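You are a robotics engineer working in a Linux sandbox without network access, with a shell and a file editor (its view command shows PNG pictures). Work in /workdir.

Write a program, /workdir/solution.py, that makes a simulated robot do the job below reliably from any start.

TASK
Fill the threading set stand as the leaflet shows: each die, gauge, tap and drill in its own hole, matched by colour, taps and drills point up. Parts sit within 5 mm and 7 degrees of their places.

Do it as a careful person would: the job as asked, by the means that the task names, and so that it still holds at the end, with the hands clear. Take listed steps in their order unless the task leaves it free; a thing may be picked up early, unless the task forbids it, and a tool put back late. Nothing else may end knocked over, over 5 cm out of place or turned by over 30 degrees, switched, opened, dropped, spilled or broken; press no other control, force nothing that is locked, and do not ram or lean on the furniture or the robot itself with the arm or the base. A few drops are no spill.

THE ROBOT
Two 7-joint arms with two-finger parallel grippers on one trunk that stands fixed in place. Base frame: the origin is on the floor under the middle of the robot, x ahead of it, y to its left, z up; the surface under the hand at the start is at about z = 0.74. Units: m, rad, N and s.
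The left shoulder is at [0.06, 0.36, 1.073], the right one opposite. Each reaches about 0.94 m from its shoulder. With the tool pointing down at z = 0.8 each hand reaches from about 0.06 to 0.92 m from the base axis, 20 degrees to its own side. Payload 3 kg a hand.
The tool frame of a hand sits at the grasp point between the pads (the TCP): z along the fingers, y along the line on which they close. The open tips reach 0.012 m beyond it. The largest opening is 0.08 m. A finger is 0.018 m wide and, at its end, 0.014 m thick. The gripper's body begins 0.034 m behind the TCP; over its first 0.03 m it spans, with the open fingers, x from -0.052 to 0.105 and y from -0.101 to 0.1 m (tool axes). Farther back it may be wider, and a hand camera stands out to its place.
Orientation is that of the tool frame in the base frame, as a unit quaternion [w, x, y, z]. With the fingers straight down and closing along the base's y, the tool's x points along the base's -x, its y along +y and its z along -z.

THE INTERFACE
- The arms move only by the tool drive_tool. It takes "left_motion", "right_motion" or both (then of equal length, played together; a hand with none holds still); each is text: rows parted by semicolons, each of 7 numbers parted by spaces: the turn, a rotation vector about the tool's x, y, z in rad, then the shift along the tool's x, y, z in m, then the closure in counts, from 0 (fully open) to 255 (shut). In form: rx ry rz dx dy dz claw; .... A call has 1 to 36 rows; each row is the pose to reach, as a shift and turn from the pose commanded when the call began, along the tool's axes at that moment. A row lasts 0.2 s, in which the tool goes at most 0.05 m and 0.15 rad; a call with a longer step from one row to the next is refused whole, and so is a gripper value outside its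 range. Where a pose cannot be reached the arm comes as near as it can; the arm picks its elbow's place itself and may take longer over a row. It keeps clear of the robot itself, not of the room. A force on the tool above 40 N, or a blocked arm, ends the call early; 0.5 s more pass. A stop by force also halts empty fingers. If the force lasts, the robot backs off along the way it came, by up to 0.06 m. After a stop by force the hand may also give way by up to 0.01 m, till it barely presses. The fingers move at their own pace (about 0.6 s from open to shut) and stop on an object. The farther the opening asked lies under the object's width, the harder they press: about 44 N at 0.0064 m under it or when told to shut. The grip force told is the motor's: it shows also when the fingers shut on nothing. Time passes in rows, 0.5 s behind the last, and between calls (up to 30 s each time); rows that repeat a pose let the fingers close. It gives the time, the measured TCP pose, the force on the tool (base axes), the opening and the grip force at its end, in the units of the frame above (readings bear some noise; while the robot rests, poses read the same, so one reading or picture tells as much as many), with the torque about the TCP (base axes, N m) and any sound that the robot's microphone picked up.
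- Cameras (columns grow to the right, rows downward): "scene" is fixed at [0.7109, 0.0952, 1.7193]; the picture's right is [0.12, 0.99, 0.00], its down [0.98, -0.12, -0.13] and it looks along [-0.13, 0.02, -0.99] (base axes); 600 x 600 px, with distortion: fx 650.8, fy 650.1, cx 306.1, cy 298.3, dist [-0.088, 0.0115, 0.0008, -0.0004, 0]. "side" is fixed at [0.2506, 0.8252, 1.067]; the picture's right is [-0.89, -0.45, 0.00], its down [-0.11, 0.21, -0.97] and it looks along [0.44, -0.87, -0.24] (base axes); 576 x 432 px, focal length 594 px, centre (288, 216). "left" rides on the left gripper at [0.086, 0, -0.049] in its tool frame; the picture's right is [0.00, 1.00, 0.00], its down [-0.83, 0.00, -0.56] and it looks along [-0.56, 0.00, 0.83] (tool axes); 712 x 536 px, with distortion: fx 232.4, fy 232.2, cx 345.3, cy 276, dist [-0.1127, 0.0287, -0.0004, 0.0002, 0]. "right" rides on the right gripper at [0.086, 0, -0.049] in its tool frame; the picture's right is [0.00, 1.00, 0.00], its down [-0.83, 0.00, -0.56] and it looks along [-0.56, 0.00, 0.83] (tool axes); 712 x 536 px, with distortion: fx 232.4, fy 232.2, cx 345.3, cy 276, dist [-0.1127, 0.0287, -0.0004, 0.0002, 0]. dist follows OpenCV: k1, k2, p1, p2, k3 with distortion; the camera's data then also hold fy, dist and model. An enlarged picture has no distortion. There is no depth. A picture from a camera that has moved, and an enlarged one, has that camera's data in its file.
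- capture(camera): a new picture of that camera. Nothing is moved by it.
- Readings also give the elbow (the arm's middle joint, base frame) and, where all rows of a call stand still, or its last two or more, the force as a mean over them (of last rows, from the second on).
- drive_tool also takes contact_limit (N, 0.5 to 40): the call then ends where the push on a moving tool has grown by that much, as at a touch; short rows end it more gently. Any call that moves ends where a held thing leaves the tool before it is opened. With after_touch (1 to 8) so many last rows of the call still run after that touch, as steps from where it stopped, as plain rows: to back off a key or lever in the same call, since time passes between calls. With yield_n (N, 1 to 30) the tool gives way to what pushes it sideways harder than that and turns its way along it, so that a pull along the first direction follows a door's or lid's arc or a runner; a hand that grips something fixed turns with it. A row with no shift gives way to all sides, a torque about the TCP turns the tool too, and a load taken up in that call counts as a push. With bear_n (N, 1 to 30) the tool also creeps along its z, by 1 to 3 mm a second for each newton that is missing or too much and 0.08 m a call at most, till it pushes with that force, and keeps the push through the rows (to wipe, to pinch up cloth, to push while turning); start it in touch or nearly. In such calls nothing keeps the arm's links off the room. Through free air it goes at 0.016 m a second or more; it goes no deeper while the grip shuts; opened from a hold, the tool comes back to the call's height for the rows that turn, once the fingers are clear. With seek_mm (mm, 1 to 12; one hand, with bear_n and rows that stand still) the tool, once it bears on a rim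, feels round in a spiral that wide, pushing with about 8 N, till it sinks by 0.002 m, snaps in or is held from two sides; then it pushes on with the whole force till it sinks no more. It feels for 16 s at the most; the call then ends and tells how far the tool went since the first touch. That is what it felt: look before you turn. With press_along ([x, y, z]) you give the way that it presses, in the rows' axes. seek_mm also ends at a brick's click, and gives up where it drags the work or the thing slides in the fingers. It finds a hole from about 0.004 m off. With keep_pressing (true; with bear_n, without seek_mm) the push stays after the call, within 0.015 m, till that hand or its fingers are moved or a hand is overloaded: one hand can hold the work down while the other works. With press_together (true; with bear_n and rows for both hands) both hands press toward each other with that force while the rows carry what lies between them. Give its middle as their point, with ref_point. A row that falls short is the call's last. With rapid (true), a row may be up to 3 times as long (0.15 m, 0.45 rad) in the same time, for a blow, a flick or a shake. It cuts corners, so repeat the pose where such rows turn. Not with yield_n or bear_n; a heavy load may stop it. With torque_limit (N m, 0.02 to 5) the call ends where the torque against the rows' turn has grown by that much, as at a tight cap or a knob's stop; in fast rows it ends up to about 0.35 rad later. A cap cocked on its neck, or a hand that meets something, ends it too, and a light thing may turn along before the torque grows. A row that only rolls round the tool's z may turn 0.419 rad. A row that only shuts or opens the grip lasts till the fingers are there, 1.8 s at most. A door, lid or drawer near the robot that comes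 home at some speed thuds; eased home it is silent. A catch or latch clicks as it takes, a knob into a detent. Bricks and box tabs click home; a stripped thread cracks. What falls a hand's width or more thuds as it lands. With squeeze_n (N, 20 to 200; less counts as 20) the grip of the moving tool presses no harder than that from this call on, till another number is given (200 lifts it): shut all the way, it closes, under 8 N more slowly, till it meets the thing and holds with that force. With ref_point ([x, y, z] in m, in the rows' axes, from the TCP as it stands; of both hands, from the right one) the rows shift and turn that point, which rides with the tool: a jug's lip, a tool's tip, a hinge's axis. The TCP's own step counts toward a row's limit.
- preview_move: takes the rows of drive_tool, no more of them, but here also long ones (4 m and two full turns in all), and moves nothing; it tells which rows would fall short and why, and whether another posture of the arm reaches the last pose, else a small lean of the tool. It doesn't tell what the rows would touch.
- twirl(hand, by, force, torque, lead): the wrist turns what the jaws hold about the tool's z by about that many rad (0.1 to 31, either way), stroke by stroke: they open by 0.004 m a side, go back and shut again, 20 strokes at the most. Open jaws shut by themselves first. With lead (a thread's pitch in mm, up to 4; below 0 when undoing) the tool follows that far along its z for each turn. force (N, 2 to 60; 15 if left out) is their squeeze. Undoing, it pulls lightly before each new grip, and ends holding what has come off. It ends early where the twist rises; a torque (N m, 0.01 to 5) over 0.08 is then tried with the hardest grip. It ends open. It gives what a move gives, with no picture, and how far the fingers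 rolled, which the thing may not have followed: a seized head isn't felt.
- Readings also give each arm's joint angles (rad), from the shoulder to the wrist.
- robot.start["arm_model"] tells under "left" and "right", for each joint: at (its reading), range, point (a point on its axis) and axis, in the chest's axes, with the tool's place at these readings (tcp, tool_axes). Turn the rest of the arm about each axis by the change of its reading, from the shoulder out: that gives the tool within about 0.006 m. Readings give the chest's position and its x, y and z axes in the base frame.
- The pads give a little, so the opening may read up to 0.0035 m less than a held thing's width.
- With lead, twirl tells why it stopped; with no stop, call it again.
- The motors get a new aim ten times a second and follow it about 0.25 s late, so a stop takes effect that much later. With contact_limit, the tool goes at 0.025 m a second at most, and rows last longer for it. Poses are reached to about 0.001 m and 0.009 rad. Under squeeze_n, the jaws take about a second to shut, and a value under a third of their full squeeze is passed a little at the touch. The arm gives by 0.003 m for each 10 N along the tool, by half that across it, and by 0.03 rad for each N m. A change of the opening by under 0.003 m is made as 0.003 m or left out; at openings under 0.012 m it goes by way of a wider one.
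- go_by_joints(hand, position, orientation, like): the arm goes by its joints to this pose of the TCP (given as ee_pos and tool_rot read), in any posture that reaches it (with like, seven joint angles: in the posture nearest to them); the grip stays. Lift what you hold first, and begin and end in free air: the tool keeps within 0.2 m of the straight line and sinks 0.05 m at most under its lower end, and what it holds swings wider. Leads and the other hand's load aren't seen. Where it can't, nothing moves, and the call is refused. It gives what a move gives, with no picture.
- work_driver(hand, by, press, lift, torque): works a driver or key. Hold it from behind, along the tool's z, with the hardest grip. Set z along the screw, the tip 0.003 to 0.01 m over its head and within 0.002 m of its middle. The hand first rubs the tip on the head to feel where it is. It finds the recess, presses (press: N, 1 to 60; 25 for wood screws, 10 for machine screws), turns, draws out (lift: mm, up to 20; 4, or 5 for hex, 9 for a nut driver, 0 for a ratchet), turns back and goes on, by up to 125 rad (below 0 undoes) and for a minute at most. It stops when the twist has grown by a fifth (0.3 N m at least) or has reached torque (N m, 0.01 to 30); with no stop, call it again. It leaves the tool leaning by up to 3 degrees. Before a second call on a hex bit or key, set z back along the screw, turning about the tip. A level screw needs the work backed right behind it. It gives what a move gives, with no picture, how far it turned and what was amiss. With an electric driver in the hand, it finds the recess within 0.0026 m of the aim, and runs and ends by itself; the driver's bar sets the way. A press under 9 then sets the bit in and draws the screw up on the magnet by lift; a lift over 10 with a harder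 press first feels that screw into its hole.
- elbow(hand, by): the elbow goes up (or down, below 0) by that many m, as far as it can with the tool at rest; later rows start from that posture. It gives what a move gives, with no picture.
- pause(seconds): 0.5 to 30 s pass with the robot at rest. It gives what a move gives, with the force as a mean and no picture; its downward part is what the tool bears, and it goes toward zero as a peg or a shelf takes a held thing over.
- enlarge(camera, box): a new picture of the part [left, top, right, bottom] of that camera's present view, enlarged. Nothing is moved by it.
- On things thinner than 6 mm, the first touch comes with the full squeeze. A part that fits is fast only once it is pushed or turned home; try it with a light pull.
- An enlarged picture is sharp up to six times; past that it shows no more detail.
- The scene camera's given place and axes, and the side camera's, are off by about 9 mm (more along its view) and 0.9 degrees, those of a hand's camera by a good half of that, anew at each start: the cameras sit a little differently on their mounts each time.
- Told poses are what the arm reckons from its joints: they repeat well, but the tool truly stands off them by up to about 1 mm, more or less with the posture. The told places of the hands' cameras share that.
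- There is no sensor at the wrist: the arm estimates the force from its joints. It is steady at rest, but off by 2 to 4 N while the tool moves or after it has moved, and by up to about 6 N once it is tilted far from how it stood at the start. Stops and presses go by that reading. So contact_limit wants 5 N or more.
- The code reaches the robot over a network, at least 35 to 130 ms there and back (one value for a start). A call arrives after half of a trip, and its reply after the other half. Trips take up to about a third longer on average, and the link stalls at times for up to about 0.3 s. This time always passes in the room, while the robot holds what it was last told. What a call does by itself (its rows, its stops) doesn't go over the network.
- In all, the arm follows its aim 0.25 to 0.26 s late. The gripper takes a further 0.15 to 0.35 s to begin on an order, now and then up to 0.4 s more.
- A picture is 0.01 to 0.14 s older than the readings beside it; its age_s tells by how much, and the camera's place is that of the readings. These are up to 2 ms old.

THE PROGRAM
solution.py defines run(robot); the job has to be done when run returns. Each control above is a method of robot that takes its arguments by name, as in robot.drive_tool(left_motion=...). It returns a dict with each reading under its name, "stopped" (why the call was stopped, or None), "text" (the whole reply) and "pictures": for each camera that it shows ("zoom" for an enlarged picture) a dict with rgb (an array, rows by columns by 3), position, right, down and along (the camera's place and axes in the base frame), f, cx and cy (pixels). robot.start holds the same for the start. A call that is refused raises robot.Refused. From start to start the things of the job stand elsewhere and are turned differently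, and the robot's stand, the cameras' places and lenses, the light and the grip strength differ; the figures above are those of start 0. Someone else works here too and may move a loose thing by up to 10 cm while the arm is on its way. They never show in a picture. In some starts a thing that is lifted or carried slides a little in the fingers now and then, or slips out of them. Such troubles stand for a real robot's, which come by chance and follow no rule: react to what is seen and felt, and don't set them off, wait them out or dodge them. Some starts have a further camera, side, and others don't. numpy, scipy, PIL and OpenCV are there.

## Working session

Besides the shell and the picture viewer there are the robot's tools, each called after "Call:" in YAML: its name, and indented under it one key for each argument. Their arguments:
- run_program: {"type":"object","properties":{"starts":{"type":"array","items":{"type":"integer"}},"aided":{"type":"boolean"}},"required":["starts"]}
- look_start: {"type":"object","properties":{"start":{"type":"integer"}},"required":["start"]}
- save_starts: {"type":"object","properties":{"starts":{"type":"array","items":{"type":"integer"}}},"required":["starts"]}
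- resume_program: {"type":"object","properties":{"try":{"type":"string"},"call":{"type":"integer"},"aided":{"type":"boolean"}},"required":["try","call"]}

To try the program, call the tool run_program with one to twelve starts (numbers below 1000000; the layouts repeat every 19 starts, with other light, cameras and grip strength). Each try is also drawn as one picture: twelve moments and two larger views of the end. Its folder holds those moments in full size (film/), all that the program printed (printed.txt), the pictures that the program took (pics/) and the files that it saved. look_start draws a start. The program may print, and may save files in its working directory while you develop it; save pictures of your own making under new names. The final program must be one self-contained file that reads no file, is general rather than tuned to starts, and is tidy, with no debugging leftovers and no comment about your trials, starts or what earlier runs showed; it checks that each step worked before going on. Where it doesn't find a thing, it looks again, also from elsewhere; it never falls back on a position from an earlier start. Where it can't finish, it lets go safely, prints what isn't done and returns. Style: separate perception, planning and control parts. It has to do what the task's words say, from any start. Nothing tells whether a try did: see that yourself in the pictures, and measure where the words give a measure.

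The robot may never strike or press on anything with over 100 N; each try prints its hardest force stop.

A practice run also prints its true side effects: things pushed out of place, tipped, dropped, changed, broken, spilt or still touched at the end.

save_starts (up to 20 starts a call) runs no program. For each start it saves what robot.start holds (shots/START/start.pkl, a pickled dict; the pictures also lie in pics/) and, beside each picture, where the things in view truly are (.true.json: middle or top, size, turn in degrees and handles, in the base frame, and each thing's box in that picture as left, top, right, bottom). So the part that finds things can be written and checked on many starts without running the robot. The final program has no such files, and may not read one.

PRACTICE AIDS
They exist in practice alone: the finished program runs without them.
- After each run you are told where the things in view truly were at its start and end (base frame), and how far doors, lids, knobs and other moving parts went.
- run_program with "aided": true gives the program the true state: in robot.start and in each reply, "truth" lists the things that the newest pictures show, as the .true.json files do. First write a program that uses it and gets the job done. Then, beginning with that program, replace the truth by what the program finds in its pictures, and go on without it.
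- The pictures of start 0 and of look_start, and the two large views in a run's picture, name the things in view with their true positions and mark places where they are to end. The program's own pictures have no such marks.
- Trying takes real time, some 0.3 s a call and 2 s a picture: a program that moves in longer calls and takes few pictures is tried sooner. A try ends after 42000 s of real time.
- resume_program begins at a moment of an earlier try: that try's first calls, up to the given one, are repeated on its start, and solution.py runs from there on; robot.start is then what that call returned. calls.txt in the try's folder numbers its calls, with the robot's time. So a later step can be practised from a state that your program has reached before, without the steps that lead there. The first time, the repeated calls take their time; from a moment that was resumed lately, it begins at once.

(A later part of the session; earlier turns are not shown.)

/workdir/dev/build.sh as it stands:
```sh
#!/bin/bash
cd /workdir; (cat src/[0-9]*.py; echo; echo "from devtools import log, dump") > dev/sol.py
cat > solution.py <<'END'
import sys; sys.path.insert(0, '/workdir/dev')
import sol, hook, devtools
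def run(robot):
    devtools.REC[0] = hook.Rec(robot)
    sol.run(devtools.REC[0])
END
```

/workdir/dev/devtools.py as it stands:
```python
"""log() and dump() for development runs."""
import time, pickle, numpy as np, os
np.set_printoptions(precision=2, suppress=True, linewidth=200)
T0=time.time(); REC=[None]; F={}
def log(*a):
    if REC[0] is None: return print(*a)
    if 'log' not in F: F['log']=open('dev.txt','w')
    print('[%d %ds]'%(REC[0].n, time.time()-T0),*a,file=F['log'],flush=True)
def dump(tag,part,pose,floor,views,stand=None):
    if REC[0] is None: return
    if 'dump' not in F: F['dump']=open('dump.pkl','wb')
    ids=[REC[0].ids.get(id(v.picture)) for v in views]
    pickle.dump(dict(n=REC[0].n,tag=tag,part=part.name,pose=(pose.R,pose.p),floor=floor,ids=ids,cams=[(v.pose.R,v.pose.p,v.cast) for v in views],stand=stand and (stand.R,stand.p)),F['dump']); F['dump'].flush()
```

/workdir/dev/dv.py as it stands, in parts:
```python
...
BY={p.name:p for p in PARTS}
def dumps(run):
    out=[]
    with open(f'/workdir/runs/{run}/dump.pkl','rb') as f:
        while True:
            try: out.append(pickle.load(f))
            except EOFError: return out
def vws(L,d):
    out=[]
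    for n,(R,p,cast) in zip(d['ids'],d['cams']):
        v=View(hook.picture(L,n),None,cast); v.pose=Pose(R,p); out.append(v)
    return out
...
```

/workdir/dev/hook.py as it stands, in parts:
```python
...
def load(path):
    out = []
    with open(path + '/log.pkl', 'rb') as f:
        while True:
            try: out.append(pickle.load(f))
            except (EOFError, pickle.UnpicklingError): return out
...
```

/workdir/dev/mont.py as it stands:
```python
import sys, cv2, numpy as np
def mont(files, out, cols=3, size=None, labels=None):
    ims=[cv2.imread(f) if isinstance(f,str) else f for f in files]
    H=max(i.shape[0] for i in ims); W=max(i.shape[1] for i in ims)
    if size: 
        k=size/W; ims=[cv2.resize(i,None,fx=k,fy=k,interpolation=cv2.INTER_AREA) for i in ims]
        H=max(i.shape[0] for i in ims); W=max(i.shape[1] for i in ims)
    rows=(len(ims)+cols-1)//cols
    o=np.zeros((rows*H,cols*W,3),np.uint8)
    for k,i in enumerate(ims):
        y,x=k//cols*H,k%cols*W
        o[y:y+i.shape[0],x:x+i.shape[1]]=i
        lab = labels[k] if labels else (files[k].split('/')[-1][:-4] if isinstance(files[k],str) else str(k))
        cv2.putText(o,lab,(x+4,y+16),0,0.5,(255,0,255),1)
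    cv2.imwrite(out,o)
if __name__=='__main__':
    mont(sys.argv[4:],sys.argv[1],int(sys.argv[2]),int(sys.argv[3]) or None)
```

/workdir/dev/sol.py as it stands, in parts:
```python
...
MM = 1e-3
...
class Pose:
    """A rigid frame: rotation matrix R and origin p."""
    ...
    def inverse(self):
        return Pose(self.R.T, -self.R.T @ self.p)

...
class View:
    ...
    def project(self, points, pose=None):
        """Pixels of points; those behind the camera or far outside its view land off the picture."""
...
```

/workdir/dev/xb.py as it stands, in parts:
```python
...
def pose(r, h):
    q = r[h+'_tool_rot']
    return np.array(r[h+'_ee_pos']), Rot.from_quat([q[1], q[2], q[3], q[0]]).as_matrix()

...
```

View /workdir/start0/pics/000_scene.png

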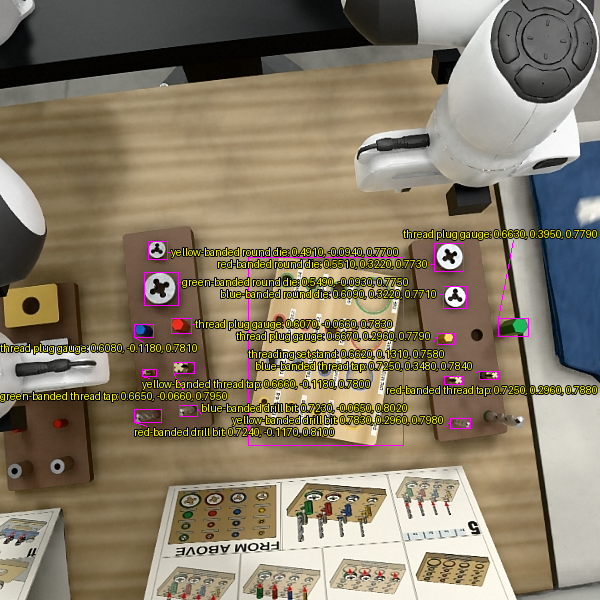

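```bash
cd /workdir; ls runs; ls dev; cut -c1-170 runs/010_start5/dev.txt | grep -v stand_in | sed -n 1,140p
```

```text
002_start3
004_start0
005_start0
006_start0
007_start0
008_start0
008_start11
008_start18
008_start27
008_start29
008_start3
008_start36
008_start4
009_start1
010_start5
011_start5
012_start5
__pycache__
build.sh
cal0.pkl
cal11.pkl
cal18.pkl
cal27.pkl
cal29.pkl
cal3.pkl
cal36.pkl
cal4.pkl
devtools.py
dv.py
hook.py
m1.py
m2.py
m3.py
mont.py
o1.txt
o2.txt
showlog.py
sol.py
t0.py
t1.py
t10.py
t11.py
t12.py
t2.py
t3.py
t4.py
t5.py
t6.py
t7.py
t8.py
t9.py
truth.py
xb.py
[47 29s] mount left [-0.58 -4.43 -6.17 -1.25  3.39  0.25] 0.5861527893309404 [616.97   8.82 776.6 ] -0.2994677188641549
[80 53s] mount right [ -2.22  -3.42  13.32  -8.73  -0.05 -10.96] 1.2375862243913724 [616.97   8.32 776.6 ] -0.2970776184105119
[80 67s] found 0.58 0.69 0.81 0.76 0.98 0.81 0.93 0.96 0.76 0.76 0.76 0.75 0.84 0.74 0.76 0.83
[90 84s] found 0.51 0.69 0.81 0.76 0.98 0.81 0.93 0.96 0.76 0.76 0.76 0.75 0.84 0.74 0.76 0.83
[91 92s] cannot follow right 0.1607776141793162
[92 93s] cannot follow right 0.5552220362150453
[93 94s] cannot follow left 0.6746593465152098
[94 94s] leg green die right 0.7 tilt -10 green die
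[97 97s] hover 0.88 [  0.57  -0.75   0.11   7.64 -14.25   0.03]
[100 100s] closed 0.0442 [ 1.  -1.1  0.7] [ 0.03 -0.07  0.09  0.61 -3.55 -1.15]
[102 102s] grasp 0.86 [ 0.45 -0.36  0.04 -1.73  0.38 -0.  ]
[106 108s] work 0.89 held [ 0.69  0.09 -0.15  2.36 -2.5  -0.  ] 9 stand [ 0.44 -0.63 -0.17 -1.58 -2.42  0.64]
[106 108s] off [ -0.1   -0.65 -13.76] lean [-7.25 -0.65 -0.02] aim [ 0.31 -0.3   0.06  2.54  1.12 -6.09]
[109 111s] work 0.88 held [-0.17  0.06 -0.07  0.87  1.63 -0.  ] 8 stand [ 0.62 -0.58 -0.2  -1.87 -1.65  0.36]
[109 111s] off [-0.25 -0.66 -3.85] lean [-6.99 -1.7  -0.01] aim [ 0.51  0.54  0.02  2.54  1.12 -6.09]
[112 113s] work 0.89 held [-0.16  0.07  0.02  1.38  1.06 -0.  ] 8 stand [ 0.79 -0.49  0.04 -1.98 -1.57  0.28]
[112 113s] off [ 0.96  0.4  -2.41] lean [-7.4  -3.49 -0.  ] aim [-0.14  0.21  0.27  2.54  1.12 -6.09]
[115 115s] work 0.88 held [-0.05  0.04  0.03 -0.65 -0.53 -0.  ] 8 stand [ 0.49 -0.6   0.07 -1.76 -1.86  0.2 ]
[115 115s] off [-0.09  0.39 -3.93] lean [-7.09 -2.7  -0.01] aim [-0.1  -0.1   0.37  2.54  1.12 -6.09]
[118 118s] work 0.89 held [ 0.04 -0.01 -0.04  1.26  1.34 -0.  ] 8 stand [ 0.59 -0.54 -0.06 -1.88 -2.05  0.4 ]
[118 118s] off [-0.08  0.34 -2.27] lean [-7.02 -4.88 -0.01] aim [-0.11 -0.59  0.7   2.54  1.12 -6.09]
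[120 120s] sunk green die 2.53 [-1.6 -0.6  1.8] [ 0.27 -0.03  0.    1.46 -1.48 -6.33]
[124 123s] placed 0.82 [  0.12  -0.03   0.59  15.84 -11.55   0.  ]
[125 124s] leg yellow die right 0.0 tilt -3 yellow die
[128 127s] hover 0.87 [  0.21   0.53   0.16 -17.34   5.68   0.13]
[131 129s] closed 0.0241 [-0.7 -0.7  1.9] [-0.25  0.34 -0.26 -0.97  0.52 -1.41]
[133 130s] grasp 0.88 [ -0.42  -0.67   0.49 -16.47  13.83  -0.  ]
[137 135s] work 0.89 held [ 0.14 -0.12 -0.06 -5.62  7.07 -0.  ] 12 stand [ 0.54  0.17 -0.03 -1.77 -1.04  1.69]
[137 135s] off [  0.59  -0.62 -13.91] lean [3.07 0.96 0.  ] aim [-0.04  0.52 -0.16  3.13  4.29 -3.97]
[140 138s] work 0.89 held [-0.14 -0.09 -0.   -1.28 -0.19 -0.  ] 11 stand [ 0.47  0.29 -0.07 -1.85 -1.79  1.6 ]
[140 138s] off [-0.15  0.58 -4.12] lean [3.13 1.95 0.  ] aim [ 0.36  0.24 -0.25  2.87  1.47 -5.27]
[143 141s] work 0.87 held [-0.25  0.13  0.12  2.12  0.54 -0.  ] 12 stand [ 0.57  0.43 -0.24 -2.11 -1.81  1.73]
[143 141s] off [-0.07 -0.18 -2.1 ] lean [ 2.98 -0.5   0.01] aim [ 0.52  0.56 -0.03  3.11  4.29 -5.25]
[144 142s] sunk yellow die 0.33 [-0.7  0.6  1.6] [ 0.12  0.46  0.    2.87  1.47 -5.27]
[146 144s] work 0.85 held [-0.13  0.03  0.1   3.39 -1.04 -0.  ] 11 stand [ 0.63  0.16 -0.25 -1.37 -1.3   2.19]
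[149 146s] work 0.88 held [ 0.12 -0.04 -0.06 -3.03  1.14 -0.  ] 11 stand [ 0.61  0.35 -0.24 -1.85 -1.7   1.45]
[149 146s] off [ 0.24  0.3  -3.73] lean [ 3.33 -0.91  0.01] aim [ 0.12 -0.04 -0.2   3.11  4.29 -5.25]
[152 149s] work 0.89 held [-0.09 -0.01  0.06 -1.3   0.51  0.  ] 11 stand [ 0.63  0.42 -0.2  -1.72 -1.77  1.8 ]
[152 149s] off [ 0.28  0.43 -3.75] lean [4.32 0.25 0.01] aim [-0.12 -0.34 -0.57  3.11  4.29 -5.25]
[155 151s] work 0.87 held [-0.09 -0.02  0.02 -0.44 -2.59 -0.  ] 12 stand [ 0.64  0.58 -0.12 -1.51 -2.06  1.87]
[155 151s] off [-0.72 -0.35 -2.46] lean [1.8  1.27 0.  ] aim [ 0.61  0.13  0.08  2.87  1.47 -5.27]
[158 153s] work 0.89 held [-0.08  0.13  0.06  0.59  2.37  0.  ] 12 stand [ 0.77  0.42  0.17 -3.77 -4.12  2.29]
[158 153s] off [ 0.37 -0.4  -4.37] lean [ 1.75 -1.46  0.01] aim [ 0.53  0.59 -0.07  2.87  1.47 -5.27]
[161 156s] work 0.87 held [ 0.26 -0.04 -0.04  4.59 -0.95 -0.  ] 11 stand [ 0.69  0.44 -0.12 -1.24 -1.92  2.22]
[161 156s] off [ 0.33  0.6  -1.53] lean [ 2.86 -4.36  0.01] aim [-0.24 -0.21 -0.19  3.11  4.29 -5.25]
[163 158s] sunk yellow die 0.26 [-0.8  0.4  0.6] [ 0.23  0.19  0.    1.36  0.16 -2.45]
[165 159s] work 0.87 held [-0.02 -0.1  -0.12  0.75 -1.67 -0.  ] 10 stand [ 0.77  0.56 -0.17 -1.15 -2.09  2.09]
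[168 162s] work 0.88 held [ 0.09  0.04 -0.1  -3.98 -0.96 -0.  ] 12 stand [ 0.51  0.28 -0.26 -2.39 -2.41  1.39]
[168 162s] off [-0.61 -0.48 -3.61] lean [ 2.37  2.76 -0.  ] aim [ 0.43  0.29 -0.2   1.33  0.18 -5.27]
[171 164s] work 0.87 held [ 0.01 -0.05  0.08 -3.36  0.35 -0.  ] 12 stand [ 0.45  0.3  -0.28 -1.79 -2.08  1.97]
[171 164s] off [-0.6  -0.51 -3.59] lean [ 4.    6.37 -0.  ] aim [ 1.04  0.77 -0.59  1.36  0.16 -2.45]
[174 167s] work 0.88 held [-0.08  0.09  0.07  5.04 -1.12 -0.  ] 12 stand [ 0.62  0.41 -0.45 -1.57 -2.09  2.05]
[174 167s] off [ 0.57  0.56 -2.61] lean [2.4  1.39 0.  ] aim [ 0.54  0.28 -0.11  1.36  0.16 -2.45]
[177 169s] work 0.89 held [-0.05 -0.04  0.03 -1.37  0.53 -0.  ] 12 stand [ 0.75  0.28  0.02 -1.5  -1.97  1.63]
[177 169s] off [ 0.24  0.1  -3.9 ] lean [2.84 3.05 0.  ] aim [-0.03  0.43 -0.2   1.36  0.16 -2.45]
[180 171s] work 0.87 held [ 0.    0.03  0.03  1.25 -2.32 -0.  ] 12 stand [ 0.47  0.47 -0.12 -1.37 -2.08  2.28]
[180 171s] off [ 0.27  0.21 -2.26] lean [ 0.53  1.81 -0.  ] aim [-0.07 -0.07  0.    1.36  0.16 -2.45]
[182 174s] sunk yellow die 0.14 [-0.8 -0.1  2.1] [ 0.56  0.41  0.    1.36  0.16 -2.45]
[184 175s] work 0.87 held [ 0.13  0.09 -0.14  0.52  1.73 -0.  ] 11 stand [ 0.5   0.42 -0.13 -1.51 -2.    2.45]
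[187 177s] work 0.88 held [-0.08 -0.25  0.09 -3.21  0.03 -0.  ] 12 stand [ 0.62  0.28  0.04 -1.81 -1.7   1.51]
[187 177s] off [-0.41 -0.21 -3.69] lean [ 2.46  4.57 -0.  ] aim [ 0.16  0.21 -0.2   1.36  0.16 -2.45]
[190 180s] work 0.88 held [ 0.07  0.1  -0.04  0.37 -0.17 -0.  ] 11 stand [ 0.52  0.23  0.06 -2.06 -1.88  1.25]
[190 180s] off [-0.42 -0.31 -3.53] lean [ 2.1   3.98 -0.  ] aim [ 0.57  0.42 -0.61  1.36  0.16 -2.45]
[193 182s] work 0.87 held [-0.24  0.    0.15 -1.22 -0.39 -0.  ] 12 stand [ 0.85  0.1  -0.12 -1.54 -2.39  1.85]
[193 182s] off [ 0.73 -0.07 -2.64] lean [ 2.35  5.06 -0.  ] aim [ 0.09  0.83  0.02  1.36  0.16 -2.45]
[196 185s] work 0.88 held [ 0.13  0.02 -0.07  1.78 -0.84 -0.  ] 12 stand [ 0.69  0.18 -0.06 -1.54 -1.85  1.91]
[196 185s] off [-0.4  -0.24 -3.56] lean [ 1.07  3.79 -0.  ] aim [ 0.35  0.61 -0.44  1.36  0.16 -2.45]
[199 187s] work 0.87 held [ 0.    0.01  0.13  1.26 -2.72 -0.  ] 11 stand [ 0.83  0.46 -0.17 -1.3  -1.78  1.95]
[199 187s] off [-0.33 -0.17 -2.4 ] lean [-1.5   3.28 -0.01] aim [ 0.75  1.04 -0.28  1.36  0.16 -2.45]
[201 190s] sunk yellow die 0.07 [ 0.1  0.  -0.3] [ 0.78  0.21  0.    1.36  0.16 -2.45]
[203 191s] work 0.83 held [ 0.05  0.03 -0.13  2.59  1.68 -0.  ] 11 stand [ 0.75  0.52 -0.02 -1.26 -2.12  2.49]
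[208 196s] placed 0.84 [-0.74 -1.7   2.67 -0.43  4.13  0.  ]
[209 196s] cannot follow left 1.1568617146828084
[210 197s] cannot follow left 1.2804517933293145
[211 197s] cannot follow left 1.3390865592226064
[212 197s] cannot follow left 1.537707176352467
[213 198s] cannot follow left 1.5664880175221783
[214 198s] cannot follow left 1.5902421900451427
[215 198s] leg blue die right 1.7 tilt 20 blue die
[218 202s] hover 0.78 [ -0.65  -0.15   0.19 -11.11   6.04   0.  ]
[221 205s] closed 0.0289 [-2.   0.8  0.3] [ 0.3   0.64  0.19  1.47  1.45 -0.36]
[223 206s] grasp 0.82 [-0.14 -0.4   0.41  2.07 -2.42  0.  ]
[227 213s] work 0.76 held [ 0.04 -0.08  0.12 -1.63 -0.33  0.  ] 13 stand [ 0.55  0.21 -0.11 -2.37 -1.54  1.38]
[227 213s] off [  0.02  -0.61 -14.03] lean [-8.32 -1.99 -0.01] aim [0.49 0.19 0.04 3.98 2.05 4.88]
[230 215s] work 0.86 held [-0.16  0.08  0.07  2.97  1.   -0.  ] 13 stand [ 0.6   0.05 -0.28 -2.59 -2.06  1.28]
[230 215s] off [ 0.49 -0.39 -3.83] lean [-5.83 -4.84  0.  ] aim [ 0.16  0.9  -0.73  2.93  1.52 -5.25]
[233 218s] work 0.87 held [ 0.   -0.04  0.17  1.03  1.82 -0.  ] 13 stand [ 0.7   0.37 -0.11 -2.37 -1.89  0.87]
[233 218s] off [-0.17  0.81 -2.65] lean [-3.65 -5.25  0.01] aim [ 0.57  0.29  0.    2.93  1.52 -5.25]
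[236 220s] work 0.86 held [-0.18  0.    0.02 -2.79  0.72 -0.  ] 13 stand [ 0.71  0.11 -0.2  -2.62 -1.85  0.91]
[236 220s] off [-0.15 -0.39 -3.76] lean [-4.37 -1.85 -0.  ] aim [ 0.34  0.68 -0.05  2.93  1.52 -5.25]
[239 222s] work 0.87 held [-0.02 -0.07 -0.04  0.53 -0.59 -0.  ] 13 stand [ 0.63  0.33 -0.06 -2.15 -1.99  1.08]
[239 222s] off [-0.15 -0.29 -2.52] lean [-4.45 -2.92 -0.  ] aim [ 0.59  0.97  0.11  2.93  1.52 -5.25]
[241 224s] sunk blue die -0.63 [-0.9 -0.1  1.8] [ 0.94  1.26  0.    2.93  1.52 -5.25]
[243 225s] work 0.86 held [ 0.11  0.14 -0.11  2.27 -1.33 -0.  ] 12 stand [ 0.65  0.11 -0.15 -3.07 -2.03  0.92]
[246 228s] work 0.85 held [-0.1  -0.05  0.09 -1.64  3.6  -0.  ] 13 stand [ 0.69  0.25  0.   -2.33 -1.66  1.17]
[246 228s] off [ 0.61  0.46 -4.5 ] lean [-1.95 -2.72  0.  ] aim [ 0.04  0.76  0.3   2.93  1.52 -5.25]
[249 230s] work 0.85 held [ 0.   -0.03  0.11  0.29  1.83 -0.  ] 13 stand [ 0.37  0.18 -0.14 -2.57 -1.91  0.65]
[249 230s] off [-0.4   0.5  -4.34] lean [-0.35 -2.2   0.  ] aim [ 0.23  0.1   0.5   2.93  1.52 -5.25]
[252 232s] work 0.87 held [-0.09  0.1  -0.09  2.56 -2.78 -0.  ] 12 stand [ 0.39  0.24  0.05 -2.98 -2.24  1.36]
[252 232s] off [ 0.05 -0.43 -1.67] lean [-2.55 -5.93  0.01] aim [ 0.43  0.69  0.14  2.93  1.52 -5.25]
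[255 234s] work 0.86 held [ 0.11  0.   -0.02  2.18 -0.41 -0.  ] 13 stand [ 0.56  0.12 -0.18 -2.57 -1.76  1.25]
[255 234s] off [ 0.19 -0.34 -3.77] lean [-1.6  -8.1   0.02] aim [ 0.18  0.82  0.11  2.93  1.52 -5.25]
[258 236s] work 0.87 held [-0.02 -0.01  0.1   0.72  0.8  -0.  ] 12 stand [ 0.7   0.09 -0.08 -3.01 -1.77  1.  ]
[258 236s] off [ 0.16  0.66 -2.04] lean [-1.02 -8.05  0.02] aim [-0.21  0.07 -0.02  2.93  1.52 -5.25]
[260 238s] sunk blue die -0.32 [ 0.  -1.   0.2] [ 0.43  1.21  0.    2.93  1.52 -5.25]
[262 240s] work 0.87 held [ 0.   -0.16 -0.08 -6.93 -3.35 -0.  ] 12 stand [ 0.53  0.27 -0.08 -2.64 -2.08  0.9 ]
[265 242s] work 0.85 held [ 0.02  0.14  0.02  0.83 -0.05 -0.  ] 13 stand [ 0.62  0.2  -0.06 -2.46 -2.21  1.14]
[265 242s] off [-0.32 -0.68 -4.61] lean [-5.86 -4.03 -0.  ] aim [ 0.43  0.81  0.2   2.93  1.52 -5.25]
[268 245s] work 0.86 held [-0.02  0.01 -0.    1.11  1.47 -0.  ] 13 stand [ 0.67  0.21 -0.34 -2.72 -1.62  0.88]
[268 245s] off [-0.17  0.47 -4.14] lean [-4.26 -4.09  0.  ] aim [ 0.45  0.29  0.31  2.93  1.52 -5.25]
[271 247s] work 0.87 held [ 0.05 -0.01 -0.04 -0.26 -1.32 -0.  ] 12 stand [ 0.69  0.21 -0.14 -2.6  -2.07  1.01]
[271 247s] off [-0.15 -0.6  -1.83] lean [-5.67 -4.42 -0.  ] aim [ 0.52  0.71  0.05  2.93  1.52 -5.25]
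[274 249s] work 0.86 held [-0.07 -0.01  0.07 -0.19  1.46 -0.  ] 13 stand [ 0.64  0.35 -0.19 -2.85 -2.01  0.91]
[274 249s] off [-0.15  0.52 -3.83] lean [-4.43 -3.81  0.  ] aim [ 0.77  0.51  0.08  2.93  1.52 -5.25]
[277 251s] work 0.87 held [ 0.05  0.03  0.05  1.88 -0.88 -0.  ] 12 stand [ 0.73  0.13 -0.09 -2.39 -1.75  1.43]
[277 251s] off [ 0.45 -0.54 -1.98] lean [-4.09 -5.56  0.01] aim [ 0.41  0.99 -0.09  2.93  1.52 -5.25]
[279 253s] sunk blue die -0.29 [-0.2  0.2  1.2] [ 0.46  0.73  0.    2.93  1.52 -5.25]
[281 254s] work 0.86 held [-0.    0.02 -0.12 -0.38  0.7  -0.  ] 12 stand [ 0.62  0.11 -0.13 -2.8  -2.16  1.24]
[284 257s] work 0.86 held [ 0.02 -0.01 -0.01  0.12 -0.62 -0.  ] 13 stand [ 0.62  0.3  -0.04 -2.29 -2.14  0.93]
[284 257s] off [-0.01  0.29 -4.24] lean [-4.35 -5.9   0.  ] aim [ 0.36  0.33  0.2   2.93  1.52 -5.25]
[287 259s] work 0.86 held [-0.17 -0.04  0.21 -2.12  2.25 -0.  ] 13 stand [ 0.6   0.32 -0.08 -2.36 -2.05  0.84]
[287 259s] off [-0.13  0.36 -4.49] lean [-3.12 -2.89  0.  ] aim [ 0.37  0.14  0.54  2.93  1.52 -5.25]
[290 261s] work 0.87 held [ 0.2   0.06 -0.04 -1.13 -2.17 -0.  ] 13 stand [ 0.61  0.05 -0.05 -3.2  -1.19  1.4 ]
[290 261s] off [-0.14 -0.76 -1.93] lean [-5.93 -1.69 -0.  ] aim [ 0.6   0.98  0.43  2.93  1.52 -5.25]
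[293 263s] work 0.86 held [-0.07 -0.01 -0.11  2.95 -0.03 -0.  ] 13 stand [ 0.67 -0.09 -0.22 -2.54 -1.97  1.27]
[293 263s] off [-0.03  0.45 -3.66] lean [-4.58 -5.31  0.  ] aim [ 0.64  0.84  0.26  2.93  1.52 -5.25]
[296 265s] work 0.87 held [-0.   -0.1  -0.04  0.61 -0.33 -0.  ] 13 stand [ 0.53  0.24 -0.   -2.19 -2.02  0.99]
[296 265s] off [-0.07  0.45 -2.42] lean [-4.45 -6.05  0.  ] aim [ 0.57  0.09  0.42  2.93  1.52 -5.25]
[298 268s] sunk blue die -0.84 [-0.1  0.1 -1. ] [ 0.94  1.25  0.    2.93  1.52 -5.25]
[300 269s] work 0.86 held [ 0.16  0.05 -0.09 -2.47 -4.59 -0.  ] 12 stand [ 0.7   0.33 -0.16 -3.06 -1.93  0.64]
[305 273s] placed 0.74 [ 0.18 -0.88  2.26 10.2  12.51 -0.  ]
[306 274s] cannot follow left 0.2455930747780966
[307 274s] leg red die right 0.6 tilt 0 red die
[310 277s] hover 0.89 [ 0.72  0.08  0.36  8.01 -7.37 -0.01]
[313 279s] closed 0.0376 [-1.6  0.1  0.6] [ 0.69  0.38  0.49  0.51 -2.25 -1.71]
[315 281s] grasp 0.91 [-0.14 -0.19  0.62  2.62  0.74  0.  ]
[319 287s] work 0.85 held [ 0.55 -0.07 -0.23 -2.19 -5.78 -0.  ] 12 stand [ 0.23 -0.23 -0.53 -3.3  -2.84  1.63]
[319 287s] off [  0.7   -1.15 -14.  ] lean [-11.65  -4.    -0.02] aim [-0.21  0.38  0.14  4.16 -2.78 -4.81]
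[322 290s] work 0.85 held [-0.66 -0.08  0.27 -1.49  2.06  0.  ] 13 stand [ 0.17 -0.16 -0.45 -3.38 -3.22  1.03]
[322 290s] off [-0.76 -0.5  -4.85] lean [-2.14  4.66 -0.02] aim [ 0.06  0.85  0.5   1.   -3.11 -1.91]
```

```bash
cd /workdir; grep -n "gauge" runs/010_start5/dev.txt | cut -c1-170 | head -40; awk '/leg .* gauge/{f=1} /leg .* tap/{f=0} f' runs/010_start5/dev.txt | grep -v stand_in | cut -c1-150 | sed -n 1,60p
```

```text
159:[338 309s] leg red gauge right 1.3 tilt 10 red gauge
173:[369 344s] sunk red gauge 19.46 [-0.5  0.8  1.3] [ 0.51  0.53  0.   -1.52  1.2   1.3 ]
420:[1707 1536s] leg red gauge right 0.0 tilt 1 red gauge
422:[1711 1540s] leg red gauge right 0.0 tilt 0 red gauge
436:[1742 1565s] sunk red gauge 1.09 [ 1.2 -1.8 -0.2] [-0.06 -0.12  0.    1.19 -4.31  1.5 ]
448:[1767 1586s] sunk red gauge 2.46 [-0.5 -0.5 -1.1] [-0.25  0.34  0.    1.19 -4.34  4.3 ]
458:[1787 1605s] sunk red gauge 20.03 [-1.8 -1.1  2.6] [ 0.17  0.33  0.    1.19 -4.34  4.3 ]
575:[2206 1970s] leg yellow gauge right 4.4 tilt -30 yellow gauge
584:[2217 1977s] leg yellow gauge right 4.4 tilt 19 yellow gauge
598:[2248 2013s] sunk yellow gauge 19.64 [ 1.1 -0.1  0.8] [-0.15  0.24  0.    0.03 -1.02 -0.73]
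600:[2253 2016s] leg blue gauge right 0.8 tilt -10 blue gauge
602:[2257 2019s] leg blue gauge right 0.8 tilt -8 blue gauge
616:[2288 2050s] sunk blue gauge 0.22 [-1.8  0.   1.6] [-0.39  0.93  0.   -4.39  2.73 -1.15]
628:[2313 2072s] sunk blue gauge 0.39 [-1.  -0.2  0.8] [0.37 0.67 0.   4.69 1.53 1.93]
640:[2338 2094s] sunk blue gauge 0.3 [ 0.3 -0.6  1.1] [-0.36  0.58  0.    4.69  1.53  1.93]
652:[2363 2118s] sunk blue gauge 20.2 [1.2 0.2 2.1] [-0.25  0.6   0.    3.53 -6.54 -0.38]
812:[2887 2584s] leg red gauge right 1.1 tilt -10 red gauge
818:[2895 2589s] leg red gauge right 1.3 tilt -10 red gauge
832:[2926 2617s] sunk red gauge 21.1 [-2.  -1.   1.8] [-0.93  0.86  0.   -1.33 -3.67 -0.69]
883:[3088 2765s] leg blue gauge right 3.6 tilt 0 blue gauge
886:[3093 2769s] leg blue gauge right 2.6 tilt -9 blue gauge
[338 309s] leg red gauge right 1.3 tilt 10 red gauge
[341 312s] hover 0.99 [  0.36  -0.95  -0.23 -14.07 -17.28 -39.34]
[344 315s] closed 0.016 [-1.7  0.2  1.3] [-0.25  0.44 -0.31  0.96  3.52  3.8 ]
[346 316s] grasp 0.99 [-0.61 -0.45  0.62  2.06  3.09  5.53]
[351 325s] work 0.49 held [ -0.02   0.07   0.13   1.85  -4.03 -12.82] 14 stand [ 0.89 -0.41 -0.08 -3.31 -1.04  1.08]
[351 325s] off [  0.78  -1.26 -13.71] lean [-6.17 -1.87 -0.  ] aim [ 0.3   1.04 -0.59 -1.52  1.2   1.3 ]
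[355 329s] work 0.49 held [ 0.07 -0.07 -0.01 -1.   -0.83 -6.47] 14 stand [ 0.83 -0.38 -0.19 -2.92 -1.01  0.97]
[355 329s] off [-0.27 -0.07 -4.32] lean [-6.23 -0.59 -0.  ] aim [ 0.52  1.01 -0.07 -1.52  1.2   1.3 ]
[359 332s] work 0.49 held [-0.14 -0.1   0.03 -0.52 -0.91 -7.54] 14 stand [ 0.82 -0.4   0.06 -3.34 -0.64  1.23]
[359 332s] off [-0.32  0.03 -2.13] lean [-7.75  0.48 -0.01] aim [ 0.48  0.98 -0.16 -1.52  1.2   1.3 ]
[363 336s] work 0.49 held [ 0.08 -0.03  0.04 -1.37 -0.03  6.53] 14 stand [ 0.74 -0.4  -0.24 -2.77 -1.12  0.77]
[363 336s] off [ 0.61  0.07 -4.06] lean [-6.72  1.3  -0.01] aim [-0.3   0.85 -0.03 -1.52  1.2   1.3 ]
[367 340s] work 0.49 held [-0.    0.07 -0.06  1.14  1.17  1.62] 14 stand [ 0.83 -0.18  0.07 -2.66 -1.02  0.92]
[367 340s] off [-0.32  0.25 -2.22] lean [-6.03  0.14 -0.01] aim [ 0.09  0.57  0.23 -1.52  1.2   1.3 ]
[369 344s] sunk red gauge 19.46 [-0.5  0.8  1.3] [ 0.51  0.53  0.   -1.52  1.2   1.3 ]
[373 347s] placed 0.9 [  0.19   0.8   -0.82  -1.69  -0.51 259.46]
[374 347s] cannot follow left 0.8081583992353983
[375 348s] cannot follow left 1.301177015747687
[376 348s] cannot follow left 1.3334446824638648
[377 349s] cannot follow left 1.419023637433414
[378 349s] cannot follow left 1.8194819819681758
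[379 349s] cannot follow left 1.912042253945702
[380 350s] cannot follow left 2.1206457001266177
[381 350s] cannot follow left 2.3002299689114905
[382 351s] cannot follow left 2.3473274205455072
[383 351s] cannot follow left 2.5229074921437173
[384 352s] cannot follow left 2.7850040490946917
[385 352s] cannot follow left 3.0872979869791983
[429 381s] mount left [-0.83 -4.54 -5.93 -1.25  3.66 -0.64] 1.5126396501428947 [617.33   8.91 776.6 ] -0.2987310011015684
[463 404s] mount right [ -2.67  -3.39  13.53  -8.66   0.93 -11.33] 1.3466244767696491 [617.06   8.13 776.6 ] -0.29638311354537833
[463 417s] found 0.65 0.54 0.69 0.71 0.99 0.75 0.80 0.95 0.76 0.75 0.78 0.72 0.84 0.73 0.78 0.86
[473 432s] found 0.65 0.64 0.69 0.71 0.99 0.75 0.80 0.95 0.76 0.75 0.78 0.72 0.84 0.73 0.78 0.86
[517 466s] mount left [-0.66 -4.73 -6.29 -1.61  3.99 -0.54] 1.4876533365103124 [616.96   8.97 776.6 ] -0.29878999214487917
[552 492s] mount right [ -2.58  -3.47  13.48  -9.02   0.83 -11.  ] 1.07814696252162 [617.03   8.16 776.6 ] -0.2966620094428134
[552 507s] found 0.61 0.62 0.68 0.70 0.99 0.73 0.81 0.96 0.76 0.75 0.74 0.70 0.83 0.75 0.79 0.85
[562 522s] found 0.67 0.72 0.68 0.70 0.99 0.73 0.81 0.96 0.76 0.75 0.74 0.70 0.83 0.75 0.79 0.85
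[606 554s] mount left [-0.66 -4.76 -5.97 -1.4   4.03 -1.04] 1.1457447095847517 [617.18   8.97 776.6 ] -0.2982951062522433
[639 579s] mount right [-1.97 -3.26 13.46 -8.95 -0.29 -9.7 ] 0.9200903197813353 [617.12   8.54 776.6 ] -0.29820412318376244
[639 593s] found 0.63 0.62 0.71 0.71 0.99 0.76 0.83 0.93 0.75 0.74 0.75 0.73 0.83 0.76 0.80 0.84
[649 608s] found 0.63 0.77 0.71 0.71 0.99 0.76 0.83 0.93 0.75 0.74 0.75 0.73 0.83 0.76 0.80 0.84
[694 640s] mount left [-0.46 -4.62 -5.8  -1.49  3.56 -0.61] 1.2865630283758736 [617.23   8.99 776.6 ] -0.2986434071082006
[728 662s] mount right [ -2.73  -3.22  12.28  -9.96   1.45 -11.56] 1.4717356365744934 [616.83   7.78 776.6 ] -0.2966497577647701
[728 669s] found 0.62 0.66 0.58 0.72 0.99 0.77 0.80 0.95 0.75 0.75 0.75 0.73 0.86 0.79 0.81 0.86
[738 680s] found 0.62 0.66 0.71 0.72 0.99 0.77 0.80 0.95 0.75 0.75 0.75 0.73 0.86 0.79 0.81 0.86
[781 710s] mount left [-0.58 -4.85 -5.86 -1.6   3.66 -0.81] 1.2298303459785505 [617.07   9.   776.6 ] -0.2985406666396848
[815 736s] mount right [ -3.    -3.27  12.05 -10.18   2.09 -12.58] 1.3818072796524437 [616.48   7.83 776.6 ] -0.2953062638969631
[815 746s] found 0.63 0.64 0.58 0.72 0.99 0.76 0.81 0.94 0.75 0.74 0.79 0.73 0.86 0.79 0.82 0.88
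[825 759s] found 0.63 0.64 0.70 0.72 0.99 0.76 0.81 0.94 0.75 0.74 0.79 0.73 0.86 0.79 0.82 0.88
[869 791s] mount left [-0.46 -4.73 -5.93 -1.6   3.63 -0.56] 1.3848385609541407 [617.18   9.07 776.6 ] -0.2987326426862985
[901 816s] mount right [ -2.73  -3.27  12.15 -10.25   1.55 -11.66] 1.4400446324439706 [616.61   7.84 776.6 ] -0.2963999160375955
[901 825s] found 0.63 0.67 0.71 0.69 0.99 0.76 0.81 0.94 0.77 0.74 0.79 0.72 0.86 0.77 0.80 0.88
[944 863s] mount left [-0.48 -4.86 -5.95 -1.61  3.62 -0.34] 1.1905391505897378 [616.94   8.96 776.6 ] -0.29894409157952095
[977 886s] mount right [ -2.95  -3.08  12.04 -10.19   1.68 -11.86] 1.6745375161140164 [616.7    7.69 776.6 ] -0.29605077803097535
[977 899s] found 0.63 0.61 0.59 0.73 0.99 0.77 0.82 0.95 0.74 0.75 0.80 0.73 0.85 0.80 0.82 0.88
[997 922s] found 0.63 0.76 0.76 0.73 0.99 0.77 0.82 0.95 0.74 0.75 0.80 0.73 0.85 0.80 0.82 0.88
[1040 954s] mount left [-0.28 -4.91 -5.79 -1.73  3.17  0.13] 1.1777282348996998 [616.98   8.97 776.6 ] -0.29972294974724045
[1073 978s] mount right [ -2.78  -3.12  12.16 -10.14   1.55 -11.59] 1.5725413041390142 [616.75   7.81 776.6 ] -0.2966818887712549
[1073 988s] found 0.63 0.62 0.59 0.73 0.99 0.76 0.81 0.95 0.74 0.74 0.80 0.73 0.86 0.79 0.82 0.88
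[1093 1008s] found 0.63 0.74 0.77 0.73 0.99 0.76 0.81 0.95 0.74 0.74 0.80 0.73 0.86 0.79 0.82 0.88
[1095 1011s] astray right [-3.6  0.8 -0.3  0.   0.   0. ] None
```

```bash
cd /workdir; sed -n 600,654p runs/010_start5/dev.txt | cut -c1-150; bash dev/build.sh; cd dev; python3 dv.py 010_start5 2286 2291 2361
```

```text
[2253 2016s] leg blue gauge right 0.8 tilt -10 blue gauge
[2256 2019s] hover 0.9 [  -0.99   -1.12    0.3   -26.89   30.01 -123.1 ]
[2257 2019s] leg blue gauge right 0.8 tilt -8 blue gauge
[2260 2021s] hover 0.91 [  0.03   0.12  -0.36  -0.2    3.89 -27.23]
[2263 2025s] closed 0.0139 [-1.3 -1.5  2.6] [-0.67  0.41  0.29 -0.26  0.32 -1.43]
[2265 2026s] grasp 0.94 [ -1.49  -1.24   0.22  -5.85  13.85 -56.75]
[2270 2034s] work 0.45 held [-0.12  0.2   0.31 -2.43 10.84  5.01] 13 stand [ 0.1   1.15  0.81 -1.88 -0.09  3.98]
[2270 2034s] off [  0.69   1.17 -13.42] lean [ 6.97 10.56 -0.02] aim [-0.76  0.51  0.02 -2.13 -0.91  2.51]
[2274 2038s] work 0.45 held [-0.2  -0.13 -0.25  5.38  1.73 12.05] 11 stand [-0.03  1.37  0.54 -1.65 -1.86  4.17]
[2274 2038s] off [-0.06  0.21 -4.16] lean [ 9.07 -1.85  0.02] aim [-0.22  0.08 -0.08 -2.54 -3.33 -5.06]
[2278 2041s] work 0.45 held [-0.03  0.    0.02  0.16 -0.67 -6.51] 11 stand [-0.04  1.41  0.48 -1.33 -1.93  4.12]
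[2278 2041s] off [-0.06 -0.94 -2.06] lean [ 8.85 -2.59  0.02] aim [ 0.04  0.97  0.18 -2.54 -3.33 -5.06]
[2282 2044s] work 0.45 held [ 0.02  0.02 -0.   -0.06  0.72  5.88] 11 stand [-0.11  1.35  0.54 -1.63 -1.55  4.14]
[2282 2044s] off [ 1.06  0.14 -3.93] lean [ 9.57 -1.47  0.02] aim [-1.2   0.72 -0.17 -4.27 -2.87 -2.3 ]
[2286 2047s] work 0.45 held [-0.08  0.03 -0.01  1.07  2.17 -8.7 ] 11 stand [ 0.08  1.29  0.42 -1.72 -1.66  4.36]
[2286 2047s] off [-0.67 -0.06 -1.88] lean [11.46 -0.96  0.02] aim [-0.56  0.98 -0.23 -2.6  -3.51 -4.34]
[2288 2050s] sunk blue gauge 0.22 [-1.8  0.   1.6] [-0.39  0.93  0.   -4.39  2.73 -1.15]
[2291 2052s] work 0.45 held [-0.22  0.05  0.08  2.02  2.87 -0.46] 11 stand [ 0.04  1.41  0.82 -1.08 -1.95  4.08]
[2295 2056s] work 0.45 held [  0.68   0.08  -0.07   0.3  -14.38   3.44] 11 stand [ 0.03  1.41  0.76 -1.5  -1.28  4.52]
[2295 2056s] off [ 0.92 -0.72 -3.41] lean [ -3.71 -10.64   0.01] aim [-0.49  0.63 -0.3  -4.39  2.73 -1.15]
[2299 2059s] work 0.45 held [-0.23 -0.03  0.03 -0.63  2.74  2.42] 12 stand [ 0.07  1.34  0.58 -1.15 -1.22  4.34]
[2299 2059s] off [ 0.43 -0.53 -4.28] lean [-1.78  0.68 -0.  ] aim [-0.29  0.63  0.21  4.69  1.53  1.93]
[2303 2062s] work 0.45 held [-0.04  0.04  0.04 -0.42  3.56 15.35] 11 stand [ 0.05  1.54  0.47 -1.63 -1.73  4.87]
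[2303 2062s] off [ 0.43  0.52 -2.06] lean [-0.08  2.97 -0.  ] aim [-0.92 -0.03  0.09  4.69  1.53  1.93]
[2307 2066s] work 0.45 held [ -0.3   -0.14  -0.02  -1.33   4.48 -19.67] 11 stand [-0.17  1.33  0.58 -1.69 -1.78  4.15]
[2307 2066s] off [-0.43 -0.19 -3.73] lean [ 1.94  7.12 -0.01] aim [-0.55  0.35  0.06  4.69  1.53  1.93]
[2311 2069s] work 0.45 held [ 0.12  0.09  0.03  1.72 -0.19  0.05] 11 stand [ 0.03  1.27  0.78 -1.5  -1.72  4.16]
[2311 2069s] off [-0.29 -0.23 -1.82] lean [ 3.52  6.01 -0.  ] aim [-0.22  0.54 -0.21  4.69  1.53  1.93]
[2313 2072s] sunk blue gauge 0.39 [-1.  -0.2  0.8] [0.37 0.67 0.   4.69 1.53 1.93]
[2316 2074s] work 0.45 held [-0.25  0.09  0.07  1.68  5.76 -3.28] 11 stand [ 0.14  1.09  0.71 -1.51 -1.92  4.27]
[2320 2078s] work 0.45 held [ 0.39 -0.04 -0.02 -0.7  -7.66  3.48] 11 stand [-0.    1.47  0.53 -1.47 -1.51  4.28]
[2320 2078s] off [ 0.52 -0.32 -3.53] lean [ 2.71  4.06 -0.  ] aim [-0.63  0.87 -0.3   4.69  1.53  1.93]
[2324 2081s] work 0.45 held [ 0.1   0.01 -0.02  0.33 -2.4  -4.02] 12 stand [ 0.08  1.16  0.52 -1.52 -1.24  4.64]
[2324 2081s] off [-0.38  0.64 -4.31] lean [ 1.24  2.39 -0.  ] aim [-0.05 -0.01  0.03  4.69  1.53  1.93]
[2328 2084s] work 0.45 held [-0.23 -0.05  0.05 -1.51  3.62 13.87] 11 stand [ 0.11  1.27  0.62 -1.47 -1.31  4.35]
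[2328 2084s] off [ 0.42 -0.27 -1.98] lean [ 2.59  5.91 -0.01] aim [-0.67  0.46  0.05  4.69  1.53  1.93]
[2332 2088s] work 0.45 held [  0.12   0.    -0.04   1.02  -0.95 -17.73] 12 stand [-0.12  1.23  0.59 -0.79 -1.2   4.25]
[2332 2088s] off [-0.52 -0.29 -3.76] lean [3.23 4.76 0.  ] aim [-0.2   0.93 -0.38  4.69  1.53  1.93]
[2336 2091s] work 0.45 held [ 0.    0.03  0.02  0.3  -1.31  2.01] 11 stand [ 0.08  1.21  0.74 -1.3  -1.54  4.51]
[2336 2091s] off [ 0.49 -0.27 -2.31] lean [ 2.11  3.56 -0.  ] aim [-0.77  0.91 -0.02  4.69  1.53  1.93]
[2338 2094s] sunk blue gauge 0.3 [ 0.3 -0.6  1.1] [-0.36  0.58  0.    4.69  1.53  1.93]
[2341 2096s] work 0.46 held [-0.18  0.08  0.1   0.75  3.53 12.3 ] 11 stand [ 0.01  1.12  0.9  -1.15 -1.95  4.74]
[2345 2100s] work 0.45 held [  0.47  -0.12  -0.17  -1.4  -11.32  -4.58] 12 stand [-0.09  1.21  0.63 -1.52 -1.62  4.6 ]
[2345 2100s] off [ 0.24  0.01 -3.38] lean [-3.87 -2.09 -0.  ] aim [-0.76  0.78 -0.4   4.69  1.53  1.93]
[2349 2103s] work 0.45 held [-0.3   0.04  0.15 -0.01  7.88  7.95] 12 stand [ 0.25  1.55  0.61 -1.4  -1.54  4.14]
[2349 2103s] off [ 0.05  0.29 -4.22] lean [ 1.85  3.91 -0.  ] aim [-1.    0.57 -0.12  4.69  1.53  1.93]
[2353 2106s] work 0.45 held [ 0.08 -0.12  0.09 -0.56  0.49 -8.89] 11 stand [-0.05  1.33  0.5  -1.1  -1.33  3.96]
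[2353 2106s] off [-0.05  0.21 -2.03] lean [ 1.99  4.62 -0.  ] aim [-1.05  0.18 -0.1   4.69  1.53  1.93]
[2357 2109s] work 0.45 held [-0.09  0.07 -0.1   0.02  0.56 -1.87] 12 stand [-0.24  1.31  0.51 -1.08 -1.34  4.41]
[2357 2109s] off [ 0.02  0.22 -4.  ] lean [ 2.44  5.35 -0.  ] aim [-1.    0.37  0.03  4.69  1.53  1.93]
[2361 2113s] work 0.45 held [ 0.02 -0.02  0.02  0.06 -1.54  0.62] 11 stand [ 0.05  1.07  0.59 -1.67 -2.06  4.18]
[2361 2113s] off [-0.07 -0.74 -1.76] lean [ 0.93  3.28 -0.  ] aim [-0.92  0.95 -0.46  4.69  1.53  1.93]
[2363 2118s] sunk blue gauge 20.2 [1.2 0.2 2.1] [-0.25  0.6   0.    3.53 -6.54 -0.38]
[2367 2121s] placed 0.81 [ -2.42   2.11  -0.53  17.4   14.53 299.77]
[2368 2129s] cannot follow left 1.4147567455317587
```

View /workdir/v/a.png

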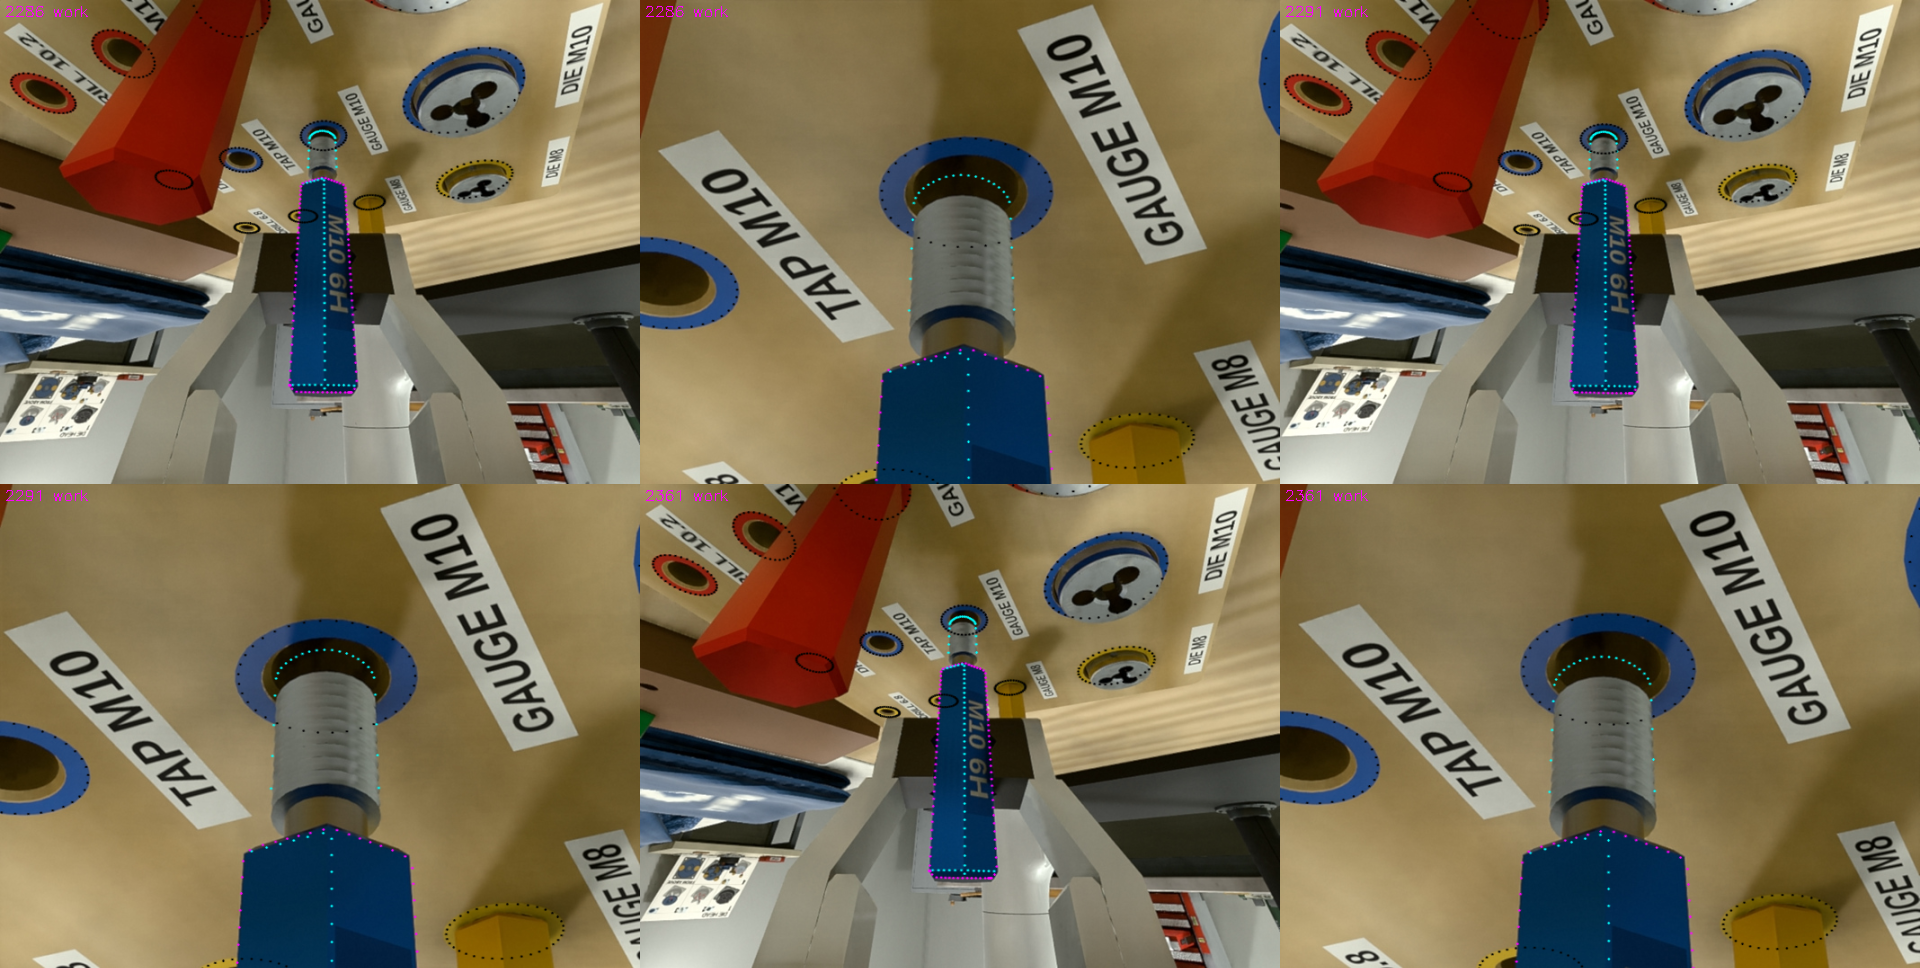

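```bash
cd /workdir/dev; cat > t13.py <<'E'
import dv,hook,sys
from sol import *
from mont import mont
L=hook.load('/workdir/runs/010_start5'); ims=[];labs=[]
for d in dv.dumps('010_start5'):
    if d['n'] in (367,2246,2291,2924) :
        v=dv.vws(L,d)[-1]; part=dv.BY[d['part']]; pose=Pose(*d['pose'])
        img=cv2.resize(v.rgb[:,:,::-1],None,fx=2,fy=2,interpolation=cv2.INTER_CUBIC)
        eye=pose.inverse()(v.pose.p); a0=np.arctan2(eye[1],eye[0]); print(d['n'],part.name,eye*1000)
        for h in range(0,26,2):
            for da in (0,):
                p=v.project(pose(np.array([np.cos(a0)*part.foot_radius,np.sin(a0)*part.foot_radius,h*MM])))*2+.5
                cv2.circle(img,tuple(np.int32(p)),2,(0,0,255),-1); cv2.putText(img,str(h),tuple(np.int32(p+[6,4])),0,.45,(0,255,255),1)
        c=np.int32(v.project(pose([0,0,10*MM]))*2)
        ims.append(img[max(c[1]-330,0):c[1]+330,c[0]-240:c[0]+240]); labs.append(str(d['n']))
mont(ims,'/workdir/v/a.png',4,None,labs)
E
python3 t13.py; grep -n "work" ../runs/010_start5/dev.txt | awk -F'[][ ]' '$2>2230&&$2<2250||$2>2915&&$2<2927{print $2}'
```

```text
367 red gauge [-72.3   -2.34 103.98]
2246 yellow gauge [-62.57  -1.65 109.66]
2291 blue gauge [-86.62  -5.82  70.18]
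2924 red gauge [-84.49  -2.8   89.56]
2234
2238
2242
2246
2916
2920
2924
```

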